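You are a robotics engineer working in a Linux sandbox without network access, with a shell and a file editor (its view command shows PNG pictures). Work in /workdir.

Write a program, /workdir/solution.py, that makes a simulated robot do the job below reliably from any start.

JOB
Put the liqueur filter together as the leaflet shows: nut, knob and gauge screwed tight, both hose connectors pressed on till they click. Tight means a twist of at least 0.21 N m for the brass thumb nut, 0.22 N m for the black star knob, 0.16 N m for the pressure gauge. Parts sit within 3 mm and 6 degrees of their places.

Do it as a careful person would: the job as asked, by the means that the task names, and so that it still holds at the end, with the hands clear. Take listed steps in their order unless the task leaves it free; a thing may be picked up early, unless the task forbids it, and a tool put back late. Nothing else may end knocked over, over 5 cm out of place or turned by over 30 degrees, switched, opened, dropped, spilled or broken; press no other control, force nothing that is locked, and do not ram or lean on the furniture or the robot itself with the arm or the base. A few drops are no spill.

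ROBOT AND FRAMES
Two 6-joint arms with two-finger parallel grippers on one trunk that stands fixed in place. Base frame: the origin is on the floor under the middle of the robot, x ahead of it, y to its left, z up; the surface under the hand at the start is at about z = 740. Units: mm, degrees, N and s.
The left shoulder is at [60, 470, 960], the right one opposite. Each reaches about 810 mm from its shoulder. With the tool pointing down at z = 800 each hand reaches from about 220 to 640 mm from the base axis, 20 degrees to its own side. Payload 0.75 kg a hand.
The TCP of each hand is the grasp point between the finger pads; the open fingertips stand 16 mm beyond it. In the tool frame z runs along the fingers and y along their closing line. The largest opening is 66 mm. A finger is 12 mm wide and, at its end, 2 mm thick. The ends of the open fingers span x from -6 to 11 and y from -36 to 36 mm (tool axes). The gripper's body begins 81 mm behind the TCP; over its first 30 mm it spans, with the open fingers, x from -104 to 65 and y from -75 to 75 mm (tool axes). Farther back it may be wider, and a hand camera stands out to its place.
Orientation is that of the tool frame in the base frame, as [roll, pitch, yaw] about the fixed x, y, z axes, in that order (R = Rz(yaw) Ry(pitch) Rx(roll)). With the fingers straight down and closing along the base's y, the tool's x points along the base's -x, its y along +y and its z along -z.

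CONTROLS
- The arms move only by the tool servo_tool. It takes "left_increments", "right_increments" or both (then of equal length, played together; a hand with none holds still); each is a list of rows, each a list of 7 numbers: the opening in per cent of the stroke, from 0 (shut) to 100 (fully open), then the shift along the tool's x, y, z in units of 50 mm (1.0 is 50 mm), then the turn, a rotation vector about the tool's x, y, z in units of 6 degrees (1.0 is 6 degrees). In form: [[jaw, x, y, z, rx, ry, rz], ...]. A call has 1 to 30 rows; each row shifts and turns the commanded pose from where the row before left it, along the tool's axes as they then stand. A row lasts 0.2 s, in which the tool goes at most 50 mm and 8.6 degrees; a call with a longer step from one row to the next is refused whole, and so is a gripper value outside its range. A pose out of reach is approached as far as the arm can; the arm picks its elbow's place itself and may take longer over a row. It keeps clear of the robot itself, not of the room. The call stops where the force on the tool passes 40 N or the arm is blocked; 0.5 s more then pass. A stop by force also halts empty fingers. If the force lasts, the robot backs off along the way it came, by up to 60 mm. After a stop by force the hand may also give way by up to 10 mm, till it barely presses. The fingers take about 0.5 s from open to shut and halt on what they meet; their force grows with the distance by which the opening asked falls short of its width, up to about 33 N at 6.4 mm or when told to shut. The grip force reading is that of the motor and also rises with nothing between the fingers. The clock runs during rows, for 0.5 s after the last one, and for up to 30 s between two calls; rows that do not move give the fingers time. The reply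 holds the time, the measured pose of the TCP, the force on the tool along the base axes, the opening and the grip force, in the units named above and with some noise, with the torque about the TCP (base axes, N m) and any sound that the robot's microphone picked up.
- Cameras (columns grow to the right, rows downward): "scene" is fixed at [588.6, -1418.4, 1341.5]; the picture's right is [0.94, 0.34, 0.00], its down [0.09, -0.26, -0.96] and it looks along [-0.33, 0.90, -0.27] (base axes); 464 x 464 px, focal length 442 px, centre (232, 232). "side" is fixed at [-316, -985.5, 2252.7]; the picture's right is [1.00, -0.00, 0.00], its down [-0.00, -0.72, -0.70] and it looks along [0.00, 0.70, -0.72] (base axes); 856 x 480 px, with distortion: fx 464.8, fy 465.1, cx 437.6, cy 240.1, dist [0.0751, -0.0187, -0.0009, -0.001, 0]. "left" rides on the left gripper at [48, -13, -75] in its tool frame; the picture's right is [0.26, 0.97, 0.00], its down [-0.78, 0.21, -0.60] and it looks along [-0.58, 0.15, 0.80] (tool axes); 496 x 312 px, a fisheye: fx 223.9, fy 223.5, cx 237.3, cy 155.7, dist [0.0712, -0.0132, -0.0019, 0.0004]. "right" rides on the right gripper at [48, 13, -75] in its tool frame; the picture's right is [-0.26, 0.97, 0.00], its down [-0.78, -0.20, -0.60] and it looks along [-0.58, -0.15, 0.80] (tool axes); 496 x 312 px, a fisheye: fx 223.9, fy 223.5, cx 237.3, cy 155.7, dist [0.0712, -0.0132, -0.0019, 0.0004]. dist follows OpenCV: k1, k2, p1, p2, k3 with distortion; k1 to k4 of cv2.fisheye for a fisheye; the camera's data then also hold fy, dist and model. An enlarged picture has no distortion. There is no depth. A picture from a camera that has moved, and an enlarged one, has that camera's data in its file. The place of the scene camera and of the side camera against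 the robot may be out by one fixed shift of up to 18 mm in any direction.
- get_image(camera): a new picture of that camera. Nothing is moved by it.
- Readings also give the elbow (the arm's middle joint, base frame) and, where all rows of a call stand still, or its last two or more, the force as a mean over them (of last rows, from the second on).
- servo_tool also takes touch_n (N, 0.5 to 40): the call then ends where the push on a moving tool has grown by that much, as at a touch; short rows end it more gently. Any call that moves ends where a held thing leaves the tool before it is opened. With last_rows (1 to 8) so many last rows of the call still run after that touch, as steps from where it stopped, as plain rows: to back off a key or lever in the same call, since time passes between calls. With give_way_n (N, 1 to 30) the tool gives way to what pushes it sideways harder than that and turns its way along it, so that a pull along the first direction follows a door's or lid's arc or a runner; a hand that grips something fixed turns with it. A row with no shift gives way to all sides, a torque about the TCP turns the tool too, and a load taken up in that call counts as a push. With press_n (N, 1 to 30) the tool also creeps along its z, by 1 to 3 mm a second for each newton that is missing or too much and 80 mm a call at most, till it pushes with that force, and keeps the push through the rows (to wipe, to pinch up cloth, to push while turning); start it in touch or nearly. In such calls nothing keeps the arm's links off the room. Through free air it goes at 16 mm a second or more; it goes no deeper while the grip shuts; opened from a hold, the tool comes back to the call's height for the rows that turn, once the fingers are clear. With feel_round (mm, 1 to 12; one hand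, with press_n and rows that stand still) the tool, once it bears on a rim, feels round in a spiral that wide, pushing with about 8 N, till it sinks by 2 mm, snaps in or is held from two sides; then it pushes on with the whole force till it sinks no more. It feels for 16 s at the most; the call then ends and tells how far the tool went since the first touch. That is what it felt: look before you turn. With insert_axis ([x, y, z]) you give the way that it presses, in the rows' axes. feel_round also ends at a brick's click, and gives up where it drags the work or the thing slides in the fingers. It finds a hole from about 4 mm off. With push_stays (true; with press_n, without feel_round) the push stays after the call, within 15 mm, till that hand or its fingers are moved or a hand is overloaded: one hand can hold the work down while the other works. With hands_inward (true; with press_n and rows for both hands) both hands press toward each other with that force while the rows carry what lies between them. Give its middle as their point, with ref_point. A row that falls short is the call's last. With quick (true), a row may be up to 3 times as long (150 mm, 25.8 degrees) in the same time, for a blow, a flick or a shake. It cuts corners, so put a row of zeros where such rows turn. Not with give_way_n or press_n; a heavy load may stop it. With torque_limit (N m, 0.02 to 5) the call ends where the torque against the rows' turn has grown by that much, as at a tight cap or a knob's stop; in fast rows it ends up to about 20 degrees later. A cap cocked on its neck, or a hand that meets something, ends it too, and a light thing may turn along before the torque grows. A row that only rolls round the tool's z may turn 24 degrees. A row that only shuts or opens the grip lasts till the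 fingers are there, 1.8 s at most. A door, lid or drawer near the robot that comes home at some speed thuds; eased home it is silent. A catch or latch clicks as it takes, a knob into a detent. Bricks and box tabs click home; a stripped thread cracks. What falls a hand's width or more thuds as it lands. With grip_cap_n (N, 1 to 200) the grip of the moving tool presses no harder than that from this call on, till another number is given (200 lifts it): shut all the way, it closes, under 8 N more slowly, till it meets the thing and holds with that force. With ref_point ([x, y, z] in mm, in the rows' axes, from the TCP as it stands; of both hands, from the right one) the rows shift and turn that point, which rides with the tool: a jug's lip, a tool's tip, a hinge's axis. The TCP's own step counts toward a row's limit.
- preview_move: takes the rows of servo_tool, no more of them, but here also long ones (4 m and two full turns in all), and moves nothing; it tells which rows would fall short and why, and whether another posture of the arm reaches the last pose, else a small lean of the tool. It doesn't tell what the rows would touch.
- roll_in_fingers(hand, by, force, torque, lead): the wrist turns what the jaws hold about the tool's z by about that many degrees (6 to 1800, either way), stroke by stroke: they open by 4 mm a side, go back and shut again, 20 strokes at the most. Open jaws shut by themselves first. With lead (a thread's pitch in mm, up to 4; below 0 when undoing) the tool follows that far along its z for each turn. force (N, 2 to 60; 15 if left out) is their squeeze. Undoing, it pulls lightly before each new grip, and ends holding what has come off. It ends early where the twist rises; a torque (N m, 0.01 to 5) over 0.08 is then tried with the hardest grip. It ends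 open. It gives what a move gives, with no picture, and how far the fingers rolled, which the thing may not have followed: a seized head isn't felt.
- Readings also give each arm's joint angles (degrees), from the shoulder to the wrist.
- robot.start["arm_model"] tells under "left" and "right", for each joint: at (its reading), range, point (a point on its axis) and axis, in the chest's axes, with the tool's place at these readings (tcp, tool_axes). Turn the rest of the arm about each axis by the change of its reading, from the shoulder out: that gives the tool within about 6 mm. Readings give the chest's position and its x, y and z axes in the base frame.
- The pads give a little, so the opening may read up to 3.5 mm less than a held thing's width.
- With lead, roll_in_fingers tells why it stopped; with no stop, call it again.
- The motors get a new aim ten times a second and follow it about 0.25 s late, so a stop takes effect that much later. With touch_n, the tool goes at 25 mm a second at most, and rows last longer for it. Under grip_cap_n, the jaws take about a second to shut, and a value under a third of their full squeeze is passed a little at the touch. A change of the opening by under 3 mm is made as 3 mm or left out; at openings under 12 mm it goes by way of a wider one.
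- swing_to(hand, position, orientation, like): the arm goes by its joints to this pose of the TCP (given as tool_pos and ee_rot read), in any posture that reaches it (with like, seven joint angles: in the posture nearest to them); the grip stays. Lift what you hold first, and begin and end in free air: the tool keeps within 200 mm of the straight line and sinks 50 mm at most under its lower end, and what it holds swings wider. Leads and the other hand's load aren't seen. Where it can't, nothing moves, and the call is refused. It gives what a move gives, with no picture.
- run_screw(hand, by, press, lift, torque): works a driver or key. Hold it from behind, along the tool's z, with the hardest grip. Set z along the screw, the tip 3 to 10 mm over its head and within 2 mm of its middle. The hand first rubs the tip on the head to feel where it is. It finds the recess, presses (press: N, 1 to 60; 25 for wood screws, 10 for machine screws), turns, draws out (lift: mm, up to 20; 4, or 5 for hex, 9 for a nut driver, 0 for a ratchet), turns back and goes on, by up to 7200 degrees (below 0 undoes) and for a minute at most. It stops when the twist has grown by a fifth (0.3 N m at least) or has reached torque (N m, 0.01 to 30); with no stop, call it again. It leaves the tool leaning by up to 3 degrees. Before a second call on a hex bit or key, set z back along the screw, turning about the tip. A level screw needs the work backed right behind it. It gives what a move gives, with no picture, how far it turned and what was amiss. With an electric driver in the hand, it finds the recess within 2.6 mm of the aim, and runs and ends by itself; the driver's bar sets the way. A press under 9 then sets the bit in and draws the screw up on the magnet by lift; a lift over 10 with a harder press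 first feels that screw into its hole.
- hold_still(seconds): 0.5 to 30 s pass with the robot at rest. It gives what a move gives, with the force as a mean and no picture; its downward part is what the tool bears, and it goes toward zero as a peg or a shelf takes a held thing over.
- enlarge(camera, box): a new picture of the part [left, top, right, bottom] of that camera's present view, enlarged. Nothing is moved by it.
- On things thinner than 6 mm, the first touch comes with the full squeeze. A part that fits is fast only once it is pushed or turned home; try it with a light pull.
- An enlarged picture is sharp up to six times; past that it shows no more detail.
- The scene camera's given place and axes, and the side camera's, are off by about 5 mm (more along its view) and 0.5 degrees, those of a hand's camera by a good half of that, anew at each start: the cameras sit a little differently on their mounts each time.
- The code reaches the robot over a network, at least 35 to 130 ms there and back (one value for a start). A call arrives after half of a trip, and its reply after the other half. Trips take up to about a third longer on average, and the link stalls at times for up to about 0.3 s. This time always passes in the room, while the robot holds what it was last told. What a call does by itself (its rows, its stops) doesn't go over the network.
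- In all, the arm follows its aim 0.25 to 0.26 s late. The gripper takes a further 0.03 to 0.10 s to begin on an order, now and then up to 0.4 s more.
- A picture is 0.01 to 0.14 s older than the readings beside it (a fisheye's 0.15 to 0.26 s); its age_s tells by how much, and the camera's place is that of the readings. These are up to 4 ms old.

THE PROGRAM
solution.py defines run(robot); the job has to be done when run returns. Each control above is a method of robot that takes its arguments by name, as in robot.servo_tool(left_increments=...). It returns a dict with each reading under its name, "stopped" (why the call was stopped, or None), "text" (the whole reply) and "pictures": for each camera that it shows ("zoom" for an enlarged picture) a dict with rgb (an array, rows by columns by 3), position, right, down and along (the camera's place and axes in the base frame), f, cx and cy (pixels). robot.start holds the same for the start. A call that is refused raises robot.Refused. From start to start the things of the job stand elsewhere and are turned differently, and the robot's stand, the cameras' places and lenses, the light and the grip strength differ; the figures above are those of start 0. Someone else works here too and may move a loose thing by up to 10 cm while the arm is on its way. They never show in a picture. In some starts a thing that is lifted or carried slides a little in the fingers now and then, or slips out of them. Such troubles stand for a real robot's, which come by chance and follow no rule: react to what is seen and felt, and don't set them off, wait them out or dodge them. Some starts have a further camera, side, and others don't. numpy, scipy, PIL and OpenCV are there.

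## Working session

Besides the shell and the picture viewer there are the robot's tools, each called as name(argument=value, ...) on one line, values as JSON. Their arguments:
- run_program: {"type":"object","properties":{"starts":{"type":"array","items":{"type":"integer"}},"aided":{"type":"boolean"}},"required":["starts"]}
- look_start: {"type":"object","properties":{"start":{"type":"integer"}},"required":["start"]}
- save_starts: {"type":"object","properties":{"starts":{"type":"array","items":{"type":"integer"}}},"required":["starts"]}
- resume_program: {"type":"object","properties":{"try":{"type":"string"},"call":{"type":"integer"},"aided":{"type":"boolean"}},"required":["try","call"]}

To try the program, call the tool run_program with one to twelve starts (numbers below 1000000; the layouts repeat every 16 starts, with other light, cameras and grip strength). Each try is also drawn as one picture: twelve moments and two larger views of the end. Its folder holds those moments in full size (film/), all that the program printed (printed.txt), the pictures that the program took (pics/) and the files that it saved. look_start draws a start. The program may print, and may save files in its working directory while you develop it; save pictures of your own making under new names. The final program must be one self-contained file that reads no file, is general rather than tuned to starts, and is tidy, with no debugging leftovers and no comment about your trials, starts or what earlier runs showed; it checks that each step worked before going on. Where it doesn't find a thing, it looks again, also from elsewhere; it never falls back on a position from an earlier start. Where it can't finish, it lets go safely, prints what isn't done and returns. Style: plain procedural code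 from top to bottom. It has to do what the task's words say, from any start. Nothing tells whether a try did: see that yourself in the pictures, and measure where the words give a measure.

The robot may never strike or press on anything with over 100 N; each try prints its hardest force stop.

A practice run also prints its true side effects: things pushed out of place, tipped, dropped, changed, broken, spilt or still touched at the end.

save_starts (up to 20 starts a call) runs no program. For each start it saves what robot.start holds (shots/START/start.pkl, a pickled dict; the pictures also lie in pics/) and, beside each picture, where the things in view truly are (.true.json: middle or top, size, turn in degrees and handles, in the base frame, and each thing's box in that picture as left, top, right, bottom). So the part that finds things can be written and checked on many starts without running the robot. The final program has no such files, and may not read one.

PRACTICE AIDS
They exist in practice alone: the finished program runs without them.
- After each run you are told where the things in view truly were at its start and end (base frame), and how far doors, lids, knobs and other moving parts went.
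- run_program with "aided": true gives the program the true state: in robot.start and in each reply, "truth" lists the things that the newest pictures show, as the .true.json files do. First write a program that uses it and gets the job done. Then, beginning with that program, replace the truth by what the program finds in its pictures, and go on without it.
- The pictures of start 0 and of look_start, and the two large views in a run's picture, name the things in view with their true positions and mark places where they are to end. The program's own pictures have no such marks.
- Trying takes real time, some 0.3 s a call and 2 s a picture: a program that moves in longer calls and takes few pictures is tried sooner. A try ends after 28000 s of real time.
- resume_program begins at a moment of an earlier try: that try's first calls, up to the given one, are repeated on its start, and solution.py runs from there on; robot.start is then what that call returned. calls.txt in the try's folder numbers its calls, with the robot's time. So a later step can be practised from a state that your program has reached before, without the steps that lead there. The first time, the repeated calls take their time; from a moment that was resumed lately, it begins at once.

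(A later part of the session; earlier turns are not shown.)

```bash
cd /workdir; wc -l dev/src/*.py dev/*.py
```

```text
   222 dev/src/s1_core.py
    97 dev/src/s2_motion.py
   223 dev/src/s3_vision.py
   144 dev/src/s4_base.py
    53 dev/src/s5_parts.py
   225 dev/src/s6_plan.py
    14 dev/a1.py
    17 dev/a10.py
    10 dev/a11.py
    10 dev/a2.py
    33 dev/a3.py
    26 dev/a4.py
    16 dev/a5.py
    15 dev/a6.py
    37 dev/a7.py
    15 dev/a8.py
    14 dev/a9.py
     8 dev/b1.py
     7 dev/b2.py
    13 dev/b3.py
    16 dev/b4.py
    16 dev/b5.py
    15 dev/b6.py
    13 dev/b7.py
     5 dev/build.py
    20 dev/cam0.py
    35 dev/devhooks.py
    55 dev/dims.py
    31 dev/ex.py
    86 dev/fit0.py
    17 dev/kin0.py
   976 dev/lib.py
    13 dev/mont.py
    25 dev/off.py
    16 dev/summ.py
    24 dev/t_cal.py
    40 dev/t_common.py
    21 dev/t_e1.py
    12 dev/t_e2.py
    20 dev/t_e3.py
    25 dev/t_e4.py
    13 dev/t_e5.py
    16 dev/t_e6.py
    13 dev/t_fric.py
    19 dev/world.py
  2741 total
```

```bash
cd /workdir; cat dev/src/s1_core.py dev/src/s2_motion.py
```

```text
"""Puts the liqueur filter together: ring, discs and pads, nut, bell, knob, gauge, hose connectors."""
from types import SimpleNamespace as Bag

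import cv2
import numpy as np
from scipy.spatial.transform import Rotation

HANDS = ("left", "right")
UP = np.array([0.0, 0.0, 1.0])
STROKE = 66.0
UPPER_ARM, ELBOW_BEND, FOREARM, HAND_LENGTH = 305.94, 11.31, 300.0, 199.8
JOINT_LOW = np.array([-170.0, -100.0, 23.0, -135.0, 14.0, -170.0])
JOINT_HIGH = np.array([170.0, 67.0, 170.0, 135.0, 122.0, 170.0])
FRICTION = np.array([0.27, 0.65, 0.38, 0.12, 0.1, 0.3])

# Sections (x from, x to, y from, y to, z) through a finger, y counted outward from its pad.
FINGER = [[(-3.5, 7.5, 0, 2, 16), (-27, 30, 0, 20, -47)], [(-27, 30, 0, 20, -47), (-20, 22, 0, 22, -81)]]

TABLE = 740.0
PLATE, BOSS, SHOULDER, ROD_TOP = 24.0, 31.7, 117.0, 158.0
NIPPLE = {"red": (-67.0, -28.4), "blue": (67.0, -28.4)}
STUD = (66.6, 32.2)
STEEL = np.array([0.99, 0.99, 1.02])

S = Bag()


class Trouble(Exception):
    """A step did not work."""


# ---------------------------------------------------------------- geometry

def length(v):
    return np.linalg.norm(v, axis=-1)


def unit(v):
    v = np.asarray(v, float)
    return v / (length(v)[..., None] + 1e-12)


def from_rotvec(degrees):
    return cv2.Rodrigues(np.radians(np.asarray(degrees, float)))[0]


def to_rotvec(R):
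    return Rotation.from_matrix(R).as_rotvec(degrees=True)


def plane_turn(degrees, i, j):
    c, s = np.cos(np.radians(degrees)), np.sin(np.radians(degrees))
    R = np.zeros(np.shape(c) + (3, 3))
    R[..., i, i], R[..., j, j], R[..., i, j], R[..., j, i], R[..., 3 - i - j, 3 - i - j] = c, c, -s, s, 1
    return R


def about_y(degrees):
    return plane_turn(degrees, 2, 0)


def about_z(degrees):
    return plane_turn(degrees, 0, 1)


def angle(a, b):
    return np.degrees(np.arctan2(length(np.cross(a, b)), np.dot(a, b)))


def bearing(v):
    return np.degrees(np.arctan2(v[..., 1], v[..., 0]))


def wrap(degrees):
    return (degrees + 180.0) % 360.0 - 180.0


def swing(a, b):
    """The shortest rotation that takes direction a to direction b."""
    axis = np.cross(a, b)
    if length(axis) < 1e-9:
        axis = np.cross(a, [0.3, 0.5, 0.8])
    return from_rotvec(unit(axis) * angle(a, b))


def pose(R, p):
    T = np.zeros(np.broadcast_shapes(np.shape(R)[:-2], np.shape(p)[:-1]) + (4, 4))
    T[..., :3, :3], T[..., :3, 3], T[..., 3, 3] = R, p, 1
    return T


def upright(p):
    return pose(np.eye(3), p)


def inverse(T):
    R = T[..., :3, :3].swapaxes(-1, -2)
    return pose(R, -(R @ T[..., :3, 3:])[..., 0])


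def carry(T, points):
    points = np.asarray(points, float)
    return points @ T[..., :3, :3].swapaxes(-1, -2) + (T[..., None, :3, 3] if T.ndim > 2 and points.ndim > 1 else T[..., :3, 3])


def shifted(T, by):
    return pose(T[..., :3, :3], T[..., :3, 3] + by)


def backed(T, by):
    """A tool pose drawn back along the fingers."""
    return shifted(T, -by * T[..., :3, 2])


def turned(T, R, centre):
    return pose(R @ T[:3, :3], centre + R @ (T[:3, 3] - centre))


def between(A, B, share):
    R = A[:3, :3] @ from_rotvec(share * to_rotvec(A[:3, :3].T @ B[:3, :3]))
    return pose(R, A[:3, 3] + share * (B[:3, 3] - A[:3, 3]))


def gap(A, B):
    """Distance and angle between two poses."""
    return length(A[:3, 3] - B[:3, 3]), np.degrees(np.arccos(np.clip(((A[:3, :3] * B[:3, :3]).sum() - 1) / 2, -1, 1)))


def pointing(heading, lean):
    """Tool axes with the camera behind the fingers, which lean towards the heading."""
    return about_z(heading) @ about_y(180.0 - lean)


def circle(radius, z, count):
    a = np.linspace(0, 2 * np.pi, int(count), endpoint=False)
    return np.c_[radius * np.cos(a), radius * np.sin(a), 0 * a + z]


# ---------------------------------------------------------------- the arms

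def forward(arm, q):
    R = about_z(-arm.side * q[..., 0]) @ about_y(q[..., 1])
    p = arm.shoulder + R @ [60.0, 0.0, 300.0]
    R = R @ about_y(q[..., 2])
    p = p + FOREARM * R[..., 2]
    R = R @ about_z(-arm.side * q[..., 3]) @ about_y(q[..., 4]) @ about_z(-arm.side * q[..., 5])
    return pose(R, p + HAND_LENGTH * R[..., 2])


def backward(arm, T):
    """Joint angles for a tool pose; a wrist out of reach gives an elbow angle below its limit."""
    d = T[..., :3, 3] - HAND_LENGTH * T[..., :3, 2] - arm.shoulder
    far = length(d)
    slope = np.degrees(np.arctan2(length(d[..., :2]), d[..., 2]))
    upper, fore = (np.degrees(np.arccos(np.clip((a * a + far * far - b * b) / (2 * a * far), -1, 1)))
                   for a, b in ((UPPER_ARM, FOREARM), (FOREARM, UPPER_ARM)))
    q2 = slope - upper - ELBOW_BEND
    q3 = slope + fore - q2 - np.maximum(0.0, far - UPPER_ARM - FOREARM)
    M = (about_z(bearing(d)) @ about_y(slope + fore)).swapaxes(-1, -2) @ T[..., :3, :3]
    return np.stack([-arm.side * bearing(d), q2, q3, -arm.side * bearing(M[..., 2]),
                     np.degrees(np.arccos(np.clip(M[..., 2, 2], -1, 1))), -arm.side * bearing(M[..., 2, :] * [-1, 1, 0])], -1)


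def joints_for(arm, T):
    """What the joints read when the tool truly is at T."""
    q = backward(arm, T) - arm.fix[:6]
    q[..., 5] = wrap(q[..., 5])
    return q


def slack(q):
    """Degrees left to the nearest joint limit."""
    return np.minimum(q - JOINT_LOW, JOINT_HIGH - q).min(-1)


def strain(q):
    """How awkward a posture is: without end beyond the joints' limits."""
    near = np.stack([(42 - q[..., 2]) / 12, (30 - q[..., 4]) / 10, (q[..., 4] - 108) / 10, (abs(q[..., 3]) - 30) / 70,
                     (abs(q[..., 5]) - 60) / 150, (abs(q[..., 5]) - 155) / 10], -1)
    return np.where(slack(q) > 0, (np.maximum(near, 0) ** 2).sum(-1), np.inf)


def read_pose(reply, name):
    return pose(Rotation.from_euler("xyz", reply[name + "_ee_rot"], degrees=True).as_matrix(), reply[name + "_tool_pos"])


def take_readings(reply):
    S.reply = reply
    for arm in S.arms:
        arm.read = read_pose(reply, arm.name)
        arm.q = backward(arm, arm.read)
        arm.width = reply[arm.name + "_width"]
        arm.squeeze = reply[arm.name + "_gripper_force"]
        arm.force = np.array(reply.get(arm.name + "_mean force") or reply[arm.name + "_force"])
        arm.torque = np.array(reply[arm.name + "_wrist_torque"])


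def other(arm):
    return S.arms[arm is S.arms[0]]


def tool(arm):
    return forward(arm, arm.q + arm.fix[:6])


def camera_pose(picture):
    u, _, vt = np.linalg.svd(np.array([picture["right"], picture["down"], picture["along"]]).T)
    return pose(u @ vt, picture["position"])


def begin(robot):
    S.robot, S.arms, S.stack, S.bell_on, S.base, S.boards, S.parts = robot, [], 0.0, False, None, [], []
    for name, side in zip(HANDS, (1, -1)):
        shoulder = np.add(robot.start["chest position"], robot.start["arm_model"][name]["point"][1])
        S.arms.append(Bag(name=name, side=side, shoulder=shoulder, fix=np.zeros(12), jaw=STROKE, held=None,
                          bias=np.zeros(6), drag=np.zeros(6), tint=np.ones(3, np.float32)))
    take_readings(robot.start)
    for arm in S.arms:
        arm.aim = arm.read.copy()
        arm.mount = inverse(arm.read) @ camera_pose(robot.start["pictures"][arm.name])
        arm.lens = lens_of(robot.start["pictures"][arm.name])
        arm.open_view = develop(arm, robot.start["pictures"][arm.name])
# ---------------------------------------------------------------- moving

def send(arm, aims, **options):
    """Plays aims (poses as the motors read them), one to a row. Tells why it stopped early, if it did."""
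    for first in range(0, len(aims), 30):
        rows = []
        for T in aims[first:first + 30]:
            step = inverse(arm.aim) @ T
            rows.append([float(v) for v in (100 * arm.jaw / STROKE, *(step[:3, 3] / 50), *(to_rotvec(step[:3, :3]) / 6))])
            arm.aim = T
        take_readings(S.robot.servo_tool(**{arm.name + "_increments": rows}, **options))
        if S.reply["stopped"]:
            arm.aim = arm.read.copy()
            return S.reply["stopped"]
    return None


def in_rows(start, aims, pace):
    """Cuts a chain of aims into rows of at most pace millimetres, and a turn to match."""
    rows = []
    for T in aims:
        far, wide = gap(start, T)
        count = int(max(far / pace, wide / min(8.0, 1.5 + pace / 3))) + 1
        rows += [between(start, T, (k + 1) / count) for k in range(count)]
        start = T
    return rows


def follow(arm, joints, pace=40.0, rest=2, free=True, **options):
    """Goes through a chain of joint readings. Each joint is led by as much as its friction holds it back."""
    start = last = arm.q
    aims, run = [], np.zeros(6)
    for q in joints:
        run = np.where((q - last) * run < 0, 0, run) + q - last
        arm.drag = np.clip(arm.drag + (q - last) / 0.06, -1, 1)
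        aims.append(forward(arm, q + arm.bias + FRICTION * arm.drag))
        last = q
    stopped = send(arm, in_rows(arm.aim, aims, pace) + aims[-1:] * rest, **options)
    if free and not stopped:
        lead = backward(arm, arm.aim) - arm.q
        slid = (abs(run) > 0.3) & ((abs(arm.q - start) > 0.15) | (abs(run) > 3))
        arm.drag = np.where(slid, np.sign(run), np.clip((lead - arm.bias) / FRICTION, -1, 1))
        arm.bias = np.clip(lead - FRICTION * arm.drag, -4, 4)
    return stopped


def straight(arm, start, goal, pace):
    return [joints_for(arm, T) for T in in_rows(start, [goal], 0.9 * pace)]


def glide(arm, goal, pace=25.0, **options):
    """A straight move of the tool to a true pose."""
    joints = straight(arm, tool(arm), goal, pace)
    if min(min((q - JOINT_LOW).min(), (JOINT_HIGH - q).min()) for q in joints[len(joints) // 2:]) < -3:
        raise Trouble("a pose is out of reach")
    return follow(arm, joints, pace, **options)


def wrist_step(arm, point, miss):
    """Turns of the two easy-going wrist joints that shift a point of the hand by about miss."""
    q = arm.q + arm.fix[:6]
    here = carry(forward(arm, q), point)
    J = np.array([carry(forward(arm, q + 0.1 * np.eye(6)[j]), point) - here for j in (3, 4)]).T / 0.1
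    return np.linalg.solve(J.T @ J + 0.2 * np.eye(2), J.T @ miss)


def settle(arm, goal, within=0.6, point=(0, 0, 10), high=1.5):
    """Brings a point of the hand to its goal: by the whole arm while far off, then by the wrist alone."""
    for _ in range(6):
        miss = carry(goal, point) - carry(tool(arm), point)
        along = abs(miss @ goal[:3, 2])
        if along > high or np.linalg.norm(miss) > 3.0 or gap(goal, tool(arm))[1] > 1.3:
            follow(arm, [joints_for(arm, goal)], rest=2)
        elif np.sqrt(max(miss @ miss - along ** 2, 0)) > within:
            q = backward(arm, arm.aim)
            q[3:5] += wrist_step(arm, point, miss)
            send(arm, [forward(arm, q)] * 2)
        else:
            return


def set_jaw(arm, width, rows=3, **options):
    arm.jaw = float(np.clip(width, 0.0, STROKE))
    return send(arm, [arm.aim] * rows, **options)


def sweep(arm, goal, **options):
    """A move by the joints, which stays within reach all the way."""
    start, end = arm.q, joints_for(arm, goal)
    fine = [start + (end - start) * k / 120 for k in range(1, 121)]
    joints, last = [], arm.read
    for q, after in zip(fine, fine[1:] + [None]):
        far, wide = (99, 99) if after is None else gap(last, forward(arm, after))
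        if far > 36 or wide > 7:
            joints.append(q)
            last = forward(arm, q)
    return follow(arm, joints, 45.0, **options)
```

```bash
cd /workdir; cat dev/src/s3_vision.py dev/src/s4_base.py
```

```text
# ---------------------------------------------------------------- pictures

def project(pic, points):
    """Pixels of points given in the camera's frame."""
    x, y, z = points[..., 0], points[..., 1], points[..., 2]
    if pic.dist is None:
        scale = 1 / np.maximum(z, 1e-3)
    else:
        r = np.hypot(x, y) + 1e-9
        t = np.arctan2(r, z)
        scale = t * np.polyval([*pic.dist[::-1], 1], t * t) / r
    return np.stack([pic.cx + pic.f * x * scale, pic.cy + pic.fy * y * scale], -1)


def pixels(pic, points):
    return project(pic, carry(inverse(pic.T), points))


def rays(pic, uv):
    """Directions, in the base frame, in which pixels look."""
    a = (np.asarray(uv, float) - [pic.cx, pic.cy]) / [pic.f, pic.fy]
    r = np.linalg.norm(a, axis=-1, keepdims=True) + 1e-9
    if pic.dist is None:
        t = np.arctan(r)
    else:
        t = r.copy()
        for _ in range(6):
            t = r / np.polyval([*pic.dist[::-1], 1], t * t)
    return np.concatenate([a / r * np.sin(t), np.cos(t)], -1) @ pic.T[:3, :3].T


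def on_level(pic, uv, z):
    d = rays(pic, uv)
    return pic.T[:3, 3] + d * (z - pic.T[2, 3]) / np.minimum(d[..., 2:], -1e-3)


def lens_of(data):
    return Bag(f=data["f"], fy=data.get("fy", data["f"]), cx=data["cx"], cy=data["cy"], size=np.array(data["rgb"].shape[1::-1]),
               dist=np.array(data["dist"]) if data.get("model") == "fisheye" else None)


def eye(arm, fix=None):
    """The hand camera's pose in the tool's frame."""
    fix = arm.fix if fix is None else fix
    return shifted(arm.mount, fix[6:9]) @ pose(from_rotvec(fix[9:]), 0)


def aimed_lens(arm, T):
    """The hand camera as it would be with the tool at T."""
    return Bag(**vars(arm.lens), T=T @ eye(arm))


def develop(arm, data):
    pic = lens_of(data)
    pic.arm, pic.rgb, pic.width = arm, data["rgb"], arm.width
    pic.q = backward(arm, camera_pose(data) @ inverse(arm.mount))
    pic.tool = forward(arm, pic.q + arm.fix[:6])
    pic.T = pic.tool @ eye(arm)
    pic.soft = 16 * np.sqrt(cv2.GaussianBlur(pic.rgb.astype(np.float32), (0, 0), 0.8) + 6)
    pic.covered = finger_mask(pic)
    return pic


def photo(arm):
    return develop(arm, S.robot.get_image(camera=arm.name)["pictures"][arm.name])


def closeup(arm, points, margin=6):
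    """An enlarged picture that takes in the given points."""
    uv = pixels(aimed_lens(arm, tool(arm)), points)
    size = arm.lens.size
    low, high = np.clip(uv.min(0) - margin, 0, size), np.clip(uv.max(0) + margin, 0, size)
    half = np.clip((high - low).max() / 2, 40, 130)
    middle = np.clip((low + high) / 2, half, size - half)
    box = [int(v) for v in (*(middle - half), *(middle + half))]
    return develop(arm, S.robot.enlarge(camera=arm.name, box=box)["pictures"]["zoom"])


def finger_hulls(width):
    """Corner points of the convex pieces of both fingers, in the tool's frame."""
    return [[[x, side * (width / 2 + y), z] for x0, x1, y0, y1, z in piece for x in (x0, x1) for y in (y0, y1)]
            for side in (1, -1) for piece in FINGER]


def finger_mask(pic):
    mask = np.zeros(pic.rgb.shape[:2], np.uint8)
    share = np.linspace(0, 1, 9)[:, None, None, None]
    for hull in np.array(finger_hulls(pic.width)):
        points = carry(inverse(eye(pic.arm)), (hull[:, None] * share + hull[None] * (1 - share)).reshape(-1, 3))
        uv = np.clip(project(pic, points[points[:, 2] > 8]), -3000, 3000)
        cv2.fillConvexPoly(mask, cv2.convexHull(uv.astype(np.int32)), 1)
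    reach = int(pic.f * 0.035)
    dark = cv2.GaussianBlur(pic.rgb.max(2), (0, 0), 1.0) < 70
    mask = (cv2.dilate(mask, np.ones((2 * reach + 1,) * 2, np.uint8)) & dark) | cv2.erode(mask, np.ones((reach,) * 2, np.uint8))
    if pic.dist is not None:
        v, u = np.indices(mask.shape)
        mask |= np.hypot(u - pic.cx, v - pic.cy) > 250
    return cv2.dilate(mask, np.ones((7, 7), np.uint8)) > 0


def in_sight(pic, uv):
    ok = (uv > 3).all(-1) & (uv < pic.size - 3).all(-1)
    at = np.where(ok[..., None], uv, 0).astype(int)
    return ok & ~pic.covered[at[..., 1], at[..., 0]]


def look_up(image, uv):
    uv = (uv - 0.5).astype(np.float32)
    return cv2.remap(image, uv[..., 0], uv[..., 1], cv2.INTER_LINEAR, borderMode=cv2.BORDER_REPLICATE)


# ---------------------------------------------------------------- fitting shapes to edges

def shape_of(rims=(), walls=(), lines=(), solids=(), block=None):
    """Rims (x, y, z, radius), round walls (x, y, z0, z1, r0, r1) and lines give edges; solids and a block hide them."""
    points, tangents = [np.zeros((0, 3))], [np.zeros((0, 3))]
    for x, y, z, r in rims:
        a = np.linspace(0, 2 * np.pi, int(10 + 2 * r), endpoint=False)
        points.append(np.c_[x + r * np.cos(a), y + r * np.sin(a), 0 * a + z])
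        tangents.append(np.c_[-np.sin(a), np.cos(a), 0 * a])
    for a, b in np.array(lines, float).reshape(-1, 2, 3):
        count = int(3 + np.linalg.norm(b - a) / 7)
        points.append(a + (np.arange(count)[:, None] + 0.5) / count * (b - a))
        tangents.append(np.tile(unit(b - a), (count, 1)))
    strips = [(x, y, z0 + t * (z1 - z0), r0 + t * (r1 - r0), (r1 - r0) / (z1 - z0), side)
              for x, y, z0, z1, r0, r1 in walls for count in [int(3 + (z1 - z0) / 3)]
              for t in (np.arange(count) + 0.5) / count for side in (1, -1)]
    return Bag(points=np.vstack(points), tangents=np.vstack(tangents), strips=np.array(strips).reshape(-1, 6),
               solids=list(solids), block=block)


def hidden(shape, points, viewpoint):
    d = viewpoint - points
    d[abs(d) < 1e-6] = 1e-6
    out = np.zeros(len(points), bool)
    flat = d[:, 0] ** 2 + d[:, 1] ** 2
    for x, y, z0, z1, r in shape.solids:
        px, py = points[:, 0] - x, points[:, 1] - y
        b = px * d[:, 0] + py * d[:, 1]
        square = b * b - flat * (px * px + py * py - (r - 0.25) ** 2)
        root = np.sqrt(np.maximum(square, 0))
        t0, t1 = (z0 + 0.25 - points[:, 2]) / d[:, 2], (z1 - 0.25 - points[:, 2]) / d[:, 2]
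        enter = np.maximum(np.maximum((-b - root) / flat, np.minimum(t0, t1)), 0)
        out |= (square > 0) & (np.minimum(np.minimum((root - b) / flat, np.maximum(t0, t1)), 1) > enter)
    if shape.block is not None:
        t0, t1 = (np.add(shape.block[0], 0.3) - points) / d, (np.subtract(shape.block[1], 0.3) - points) / d
        out |= np.minimum(np.maximum(t0, t1).min(1), 1) > np.maximum(np.minimum(t0, t1).max(1), 0)
    return out


def outline(pic, shape, T, screens=()):
    """The edge points of a shape at T that the picture can show, their pixels and the edges' normals."""
    viewpoint = carry(inverse(T), pic.T[:3, 3])
    x, y, z, r, slope, side = shape.strips.T
    cosine = (r + slope * (viewpoint[2] - z)) / (np.hypot(viewpoint[0] - x, viewpoint[1] - y) + 1e-6)
    a = np.arctan2(viewpoint[1] - y, viewpoint[0] - x) + side * np.arccos(np.clip(cosine, -1, 1))
    seen = abs(cosine) < 0.97
    points = np.vstack([shape.points, np.c_[x + r * np.cos(a), y + r * np.sin(a), z][seen]])
    tangents = np.vstack([shape.tangents, np.c_[slope * np.cos(a), slope * np.sin(a), 0 * a + 1][seen]])
    keep = ~hidden(shape, points, viewpoint)
    points, tangents = carry(T, points[keep]), tangents[keep] @ T[:3, :3].T
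    uv = pixels(pic, points)
    keep = in_sight(pic, uv)
    for other, place in screens:
        keep &= ~hidden(other, carry(inverse(place), points), carry(inverse(place), pic.T[:3, 3]))
    along = pixels(pic, points[keep] + 0.1 * tangents[keep]) - uv[keep]
    return points[keep], uv[keep], along[:, ::-1] * [1, -1] / (np.linalg.norm(along, axis=1, keepdims=True) + 1e-9)


def nearest_edges(pic, uv, normals, span):
    """How far along each normal the best edge lies, and how much it can be trusted."""
    s = np.arange(-span - 1, span + 1.01, 0.5)
    line = uv[:, None] + s[:, None] * normals[:, None]
    across = 1.3 * (normals[:, ::-1] * [1, -1])[:, None]
    profile = (look_up(pic.soft, line - across) + look_up(pic.soft, line) + look_up(pic.soft, line + across)) / 3
    slope = np.linalg.norm(profile[:, 2:] - profile[:, :-2], axis=2)
    inner, s = slope[:, 1:-1], s[2:-2]
    merit = ((inner >= slope[:, :-2]) & (inner > slope[:, 2:])) * np.minimum(inner, 22) * np.exp(-(s / span) ** 2)
    k, best = np.arange(len(uv)), merit.argmax(1)
    before, peak, after = slope[k, best], slope[k, best + 1], slope[k, best + 2]
    offset = s[best] + 0.25 * (before - after) / np.minimum(before - 2 * peak + after, -1e-6)
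    return offset, (merit.max(1) > 0) * np.clip((peak - 2.0) / 6, 0, 1)


def twist_between(A, B):
    """Turn (degrees, about A's origin) and shift that take pose A to pose B."""
    return np.r_[to_rotvec(B[:3, :3] @ A[:3, :3].T), B[:3, 3] - A[:3, 3]]


def fit(pics, shape, T, spans, doubt, screens=(), anchor=None):
    """Pulls a shape onto the edges of pictures, searching spans millimetres wide.

    doubt says by how much (degrees about, millimetres along the base axes) it may leave the anchor pose."""
    anchor = T if anchor is None else anchor
    prior = np.diag(1 / np.array(doubt, float) ** 2)
    result = Bag(T=T, score=0.0, count=0, info=0 * prior)
    for span in spans:
        found = []
        for pic in pics:
            points, uv, normals = outline(pic, shape, T, screens)
            if len(points) > 5:
                reach = float(np.clip(span * pic.f / np.linalg.norm(T[:3, 3] - pic.T[:3, 3]), 2.0, 30.0))
                offset, trust = nearest_edges(pic, uv, normals, reach)
                found.append((pic, carry(inverse(T), points), uv + offset[:, None] * normals, normals, trust, reach))
        if not found:
            return result
        for _ in range(2):
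            info, pull, good = 0 * prior, np.zeros(6), []
            for pic, local, edge, normals, trust, reach in found:
                points = carry(T, local)
                uv = pixels(pic, points + 0.05 * np.eye(4, 3)[:, None])
                miss = ((edge - uv[3]) * normals).sum(1)
                G = ((uv[:3] - uv[3]) * normals).sum(2).T / 0.05
                J = np.c_[np.radians(np.cross(points - T[:3, 3], G)), G]
                soft = max(0.25 * reach, 0.6)
                weight = trust / (1 + (miss / soft) ** 2) / (2.5 * soft) ** 2
                info, pull = info + J.T @ (J * weight[:, None]), pull + J.T @ (weight * miss)
                good.append(trust * np.exp(-(miss / (1.5 * soft)) ** 2))
            step = np.linalg.solve(info + prior, pull + prior @ twist_between(T, anchor))
            T = pose(from_rotvec(step[:3]) @ T[:3, :3], T[:3, 3] + step[3:])
        good = np.concatenate(good)
        result = Bag(T=T, score=float(good.mean()), count=len(good), info=info)
    return result
# ---------------------------------------------------------------- the base, and calibration on it

def base_shape(with_rod, stack=0.0, bell=False):
    """The base's edges; a stack of discs that high, or the bell, hides its middle."""
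    corners = [(-89.6, -57.1), (89.6, -57.1), (89.6, 57.1), (-89.6, 57.1)]
    pins = [(*NIPPLE["red"], 5.0), (*NIPPLE["blue"], 3.8), (*STUD, 4.6)]
    rims = [(*NIPPLE["red"], PLATE, 15.0), (*NIPPLE["blue"], PLATE, 15.0)]
    rims += [(x, y, PLATE + 11.7, r - 0.4) for x, y, r in pins]
    walls = [(x, y, PLATE + 2, PLATE + 11, r, r) for x, y, r in pins]
    solids = [(x, y, PLATE, PLATE + 12, r) for x, y, r in pins] + [(0, 0, PLATE, SHOULDER, 5), (0, 0, PLATE, ROD_TOP, 3)]
    if stack:
        solids += [(0, 0, PLATE, BOSS + stack, 23.5), (0, 0, PLATE, PLATE + 9, 31.5)]
    else:
        rims.append((0, 0, 27.7, 22.3))
    if bell:
        solids += [(0, 0, PLATE, 130, 31), (0, 0, PLATE, 168, 21)]
    elif with_rod:
        rims += [(0, 0, ROD_TOP - 0.8, 2.6), (0, 0, SHOULDER - 0.3, 4.6)]
        walls += [(0, 0, BOSS + 3, SHOULDER - 2, 4.8, 4.8), (0, 0, SHOULDER + 3, ROD_TOP - 2, 2.75, 2.75)]
    lines = [((*corners[k - 1], PLATE - 0.4), (*corners[k], PLATE - 0.4)) for k in range(4)]
    return shape_of(rims, walls, lines, solids, ((-89.6, -57.1, 0), (89.6, 57.1, PLATE - 0.4)))


def base_pose(x, y, yaw):
    return pose(about_z(yaw), [x, y, TABLE])


def blobs(mask, least):
    count, labels, stats, middles = cv2.connectedComponentsWithStats(mask.astype(np.uint8))
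    return [(middles[k] + 0.5, stats[k, 4], labels == k) for k in range(1, count) if stats[k, 4] >= least]


def spot_base(pic):
    """Finds the base by its red and blue patch."""
    r, g, b = np.log(cv2.GaussianBlur(pic.rgb.astype(np.float32), (0, 0), 1.0) / pic.arm.tint + 4).transpose(2, 0, 1)
    spots = []
    for mask in ((r - g > 0.3 + 1.2 * np.maximum(g - b, 0)) & (r > 4), (b - g > 0.3) & (b - r > 0.5) & (b > 4)):
        mask = cv2.morphologyEx((mask & ~pic.covered).astype(np.uint8), cv2.MORPH_CLOSE, np.ones((5, 5), np.uint8))
        spots.append([on_level(pic, middle, TABLE + PLATE) for middle, _, _ in blobs(mask, 20)])
    best, shape = None, base_shape(False, S.stack, S.bell_on)
    for red in spots[0]:
        for blue in spots[1]:
            if 115 < np.linalg.norm(blue - red) < 155:
                R = about_z(bearing(blue - red))
                T = pose(R, (red + blue) / 2 - R @ [0, NIPPLE["red"][1], PLATE])
                uv = pixels(pic, carry(T, [[x, y, PLATE] for x in (-60, -42, 42) for y in (0, 20, 40)]))
                colours = look_up(pic.rgb, uv[None])[0] / pic.arm.tint + 4
                if np.median(colours.max(1) / colours.min(1)) < 1.3:
                    seen = fit([pic], shape, T, (9, 7, 5, 3, 2, 1), (4, 4, 6, 15, 15, 15))
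                    if seen.score > 0.5 and seen.count > 90 and (best is None or seen.score > best.score):
                        best, best.grey = seen, colours
    return best


def renew(pic):
    pic.tool = forward(pic.arm, pic.q + pic.arm.fix[:6])
    pic.T = pic.tool @ eye(pic.arm)


def sighting(pic, seen):
    """Keeps a fitted base as the camera saw it, with weights that allow for play in the arm."""
    R = np.kron(np.eye(2), pic.T[:3, :3])
    spread = R.T @ np.linalg.inv(seen.info + 1e-4 * np.eye(6)) @ R + np.diag([0.15] * 3 + [0.5] * 3) ** 2
    return Bag(pic=pic, T=inverse(pic.T) @ seen.T, weights=np.linalg.cholesky(np.linalg.inv(spread)).T)


def solve_calibration(sightings):
    """The joint offsets, camera mounts and base pose that explain all sightings best."""
    doubt = np.array(([1.5, 1.0, 1.5, 3.0, 2.5, 3.0] + [2.0] * 3 + [0.3] * 3) * 2 + [1e3] * 3)
    x = np.r_[S.arms[0].fix, S.arms[1].fix, S.base[:2, 3], bearing(S.base[:, 0])]

    def misfit(view, x):
        fix = x[:12] if view.pic.arm is S.arms[0] else x[12:24]
        camera = forward(view.pic.arm, view.pic.q + fix[:6]) @ eye(view.pic.arm, fix)
        return view.weights @ twist_between(view.T, inverse(camera) @ base_pose(*x[24:]))

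    for _ in range(4):
        info, pull = np.diag(1 / doubt ** 2), np.r_[-x[:24] / doubt[:24] ** 2, 0, 0, 0]
        for view in sightings:
            miss, J = misfit(view, x), np.zeros((6, 27))
            for k in [*(range(12) if view.pic.arm is S.arms[0] else range(12, 24)), 24, 25, 26]:
                J[:, k] = (misfit(view, x + 0.01 * np.eye(27)[k]) - miss) / 0.01
            weight = 1 / (1 + miss @ miss / 25)
            info, pull = info + weight * J.T @ J, pull - weight * J.T @ miss
        x = x + np.linalg.solve(info, pull)
    S.arms[0].fix, S.arms[1].fix, S.base = x[:12], x[12:24], base_pose(*x[24:])
    for view in sightings:
        view.miss = np.linalg.norm(misfit(view, x))
        renew(view.pic)


def clear_view(arm, T, points):
    """The share of the points that the hand camera would see past its open fingers."""
    uv = pixels(aimed_lens(arm, T), points)
    return in_sight(arm.open_view, uv).mean()


def base_viewpoints(arm, count):
    """Reachable, widely differing poses from which the hand camera sees the whole base."""
    marks = carry(S.base, [[x, y, PLATE] for x in (-85, 0, 85) for y in (-52, -28, 52)] + [[0, 0, ROD_TOP]])
    middle, rng, options = carry(S.base, [0, 0, 50]), np.random.default_rng(0), []
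    heading = bearing(middle - arm.shoulder)
    for _ in range(3000):
        R = pointing(heading + rng.uniform(-70, 70), rng.uniform(-12, 45)) @ about_z(rng.uniform(-130, 130))
        T = pose(R, middle - R @ [rng.uniform(-70, 10), rng.uniform(-25, 25), rng.uniform(120, 230)])
        if slack(arm, T) > 8 and carry(T, BODY)[:, 2].min() > TABLE + ROD_TOP + 35:
            if abs(joints_for(arm, T)[3]) < 70 and clear_view(arm, T, marks) > 0.85 and clear_view(arm, T, marks[1::6]) == 1:
                options.append(T)
        if len(options) > 120:
            break
    if len(options) < count:
        raise Trouble("the base can't be seen from within reach")
    joints = np.array([joints_for(arm, T) for T in options]) * [1.5, 1, 0.7, 1, 1, 0.4]
    chosen = [int(np.argmin(np.linalg.norm(joints - joints.mean(0), axis=1)))]
    while len(chosen) < count:
        chosen.append(int(np.linalg.norm(joints[:, None] - joints[chosen], axis=2).min(1).argmax()))
    return [options[k] for k in sorted(chosen, key=lambda k: joints[k, 5])]


def calibrate():
    sightings, greys = [], []
    for arm in S.arms:
        park(other(arm))
        for T in base_viewpoints(arm, 8):
            travel(arm, T, rest=3)
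            wide = photo(arm)
            seen = spot_base(wide)
            if seen is None:
                continue
            greys += [(arm, colour) for colour in seen.grey if 60 < colour.max() < 235]
            close = closeup(arm, carry(seen.T, [[x, y, PLATE] for x in (-90, 90) for y in (-58, 58)] + [[0, 0, ROD_TOP]]))
            seen = fit([close], base_shape(False), seen.T, (3, 2, 1, 1), (3, 3, 3, 8, 8, 8))
            if seen.score > 0.4:
                sightings.append(sighting(close, seen))
        if sum(view.pic.arm is arm for view in sightings) < 4:
            raise Trouble("the base could not be seen well enough")
        grey = np.median([colour / colour.mean() for who, colour in greys if who is arm] + [np.ones(3)], axis=0)
        arm.tint = (grey / STEEL).astype(np.float32)
    for spans in ((3, 2, 1.5, 1), (1.5, 1, 0.7)):
        solve_calibration(sightings)
        sightings = [sighting(view.pic, fit([view.pic], base_shape(True), S.base, spans, (0.7, 0.7, 0.7, 3, 3, 3)))
                     for view in sightings]
    solve_calibration(sightings)
    return sightings
```

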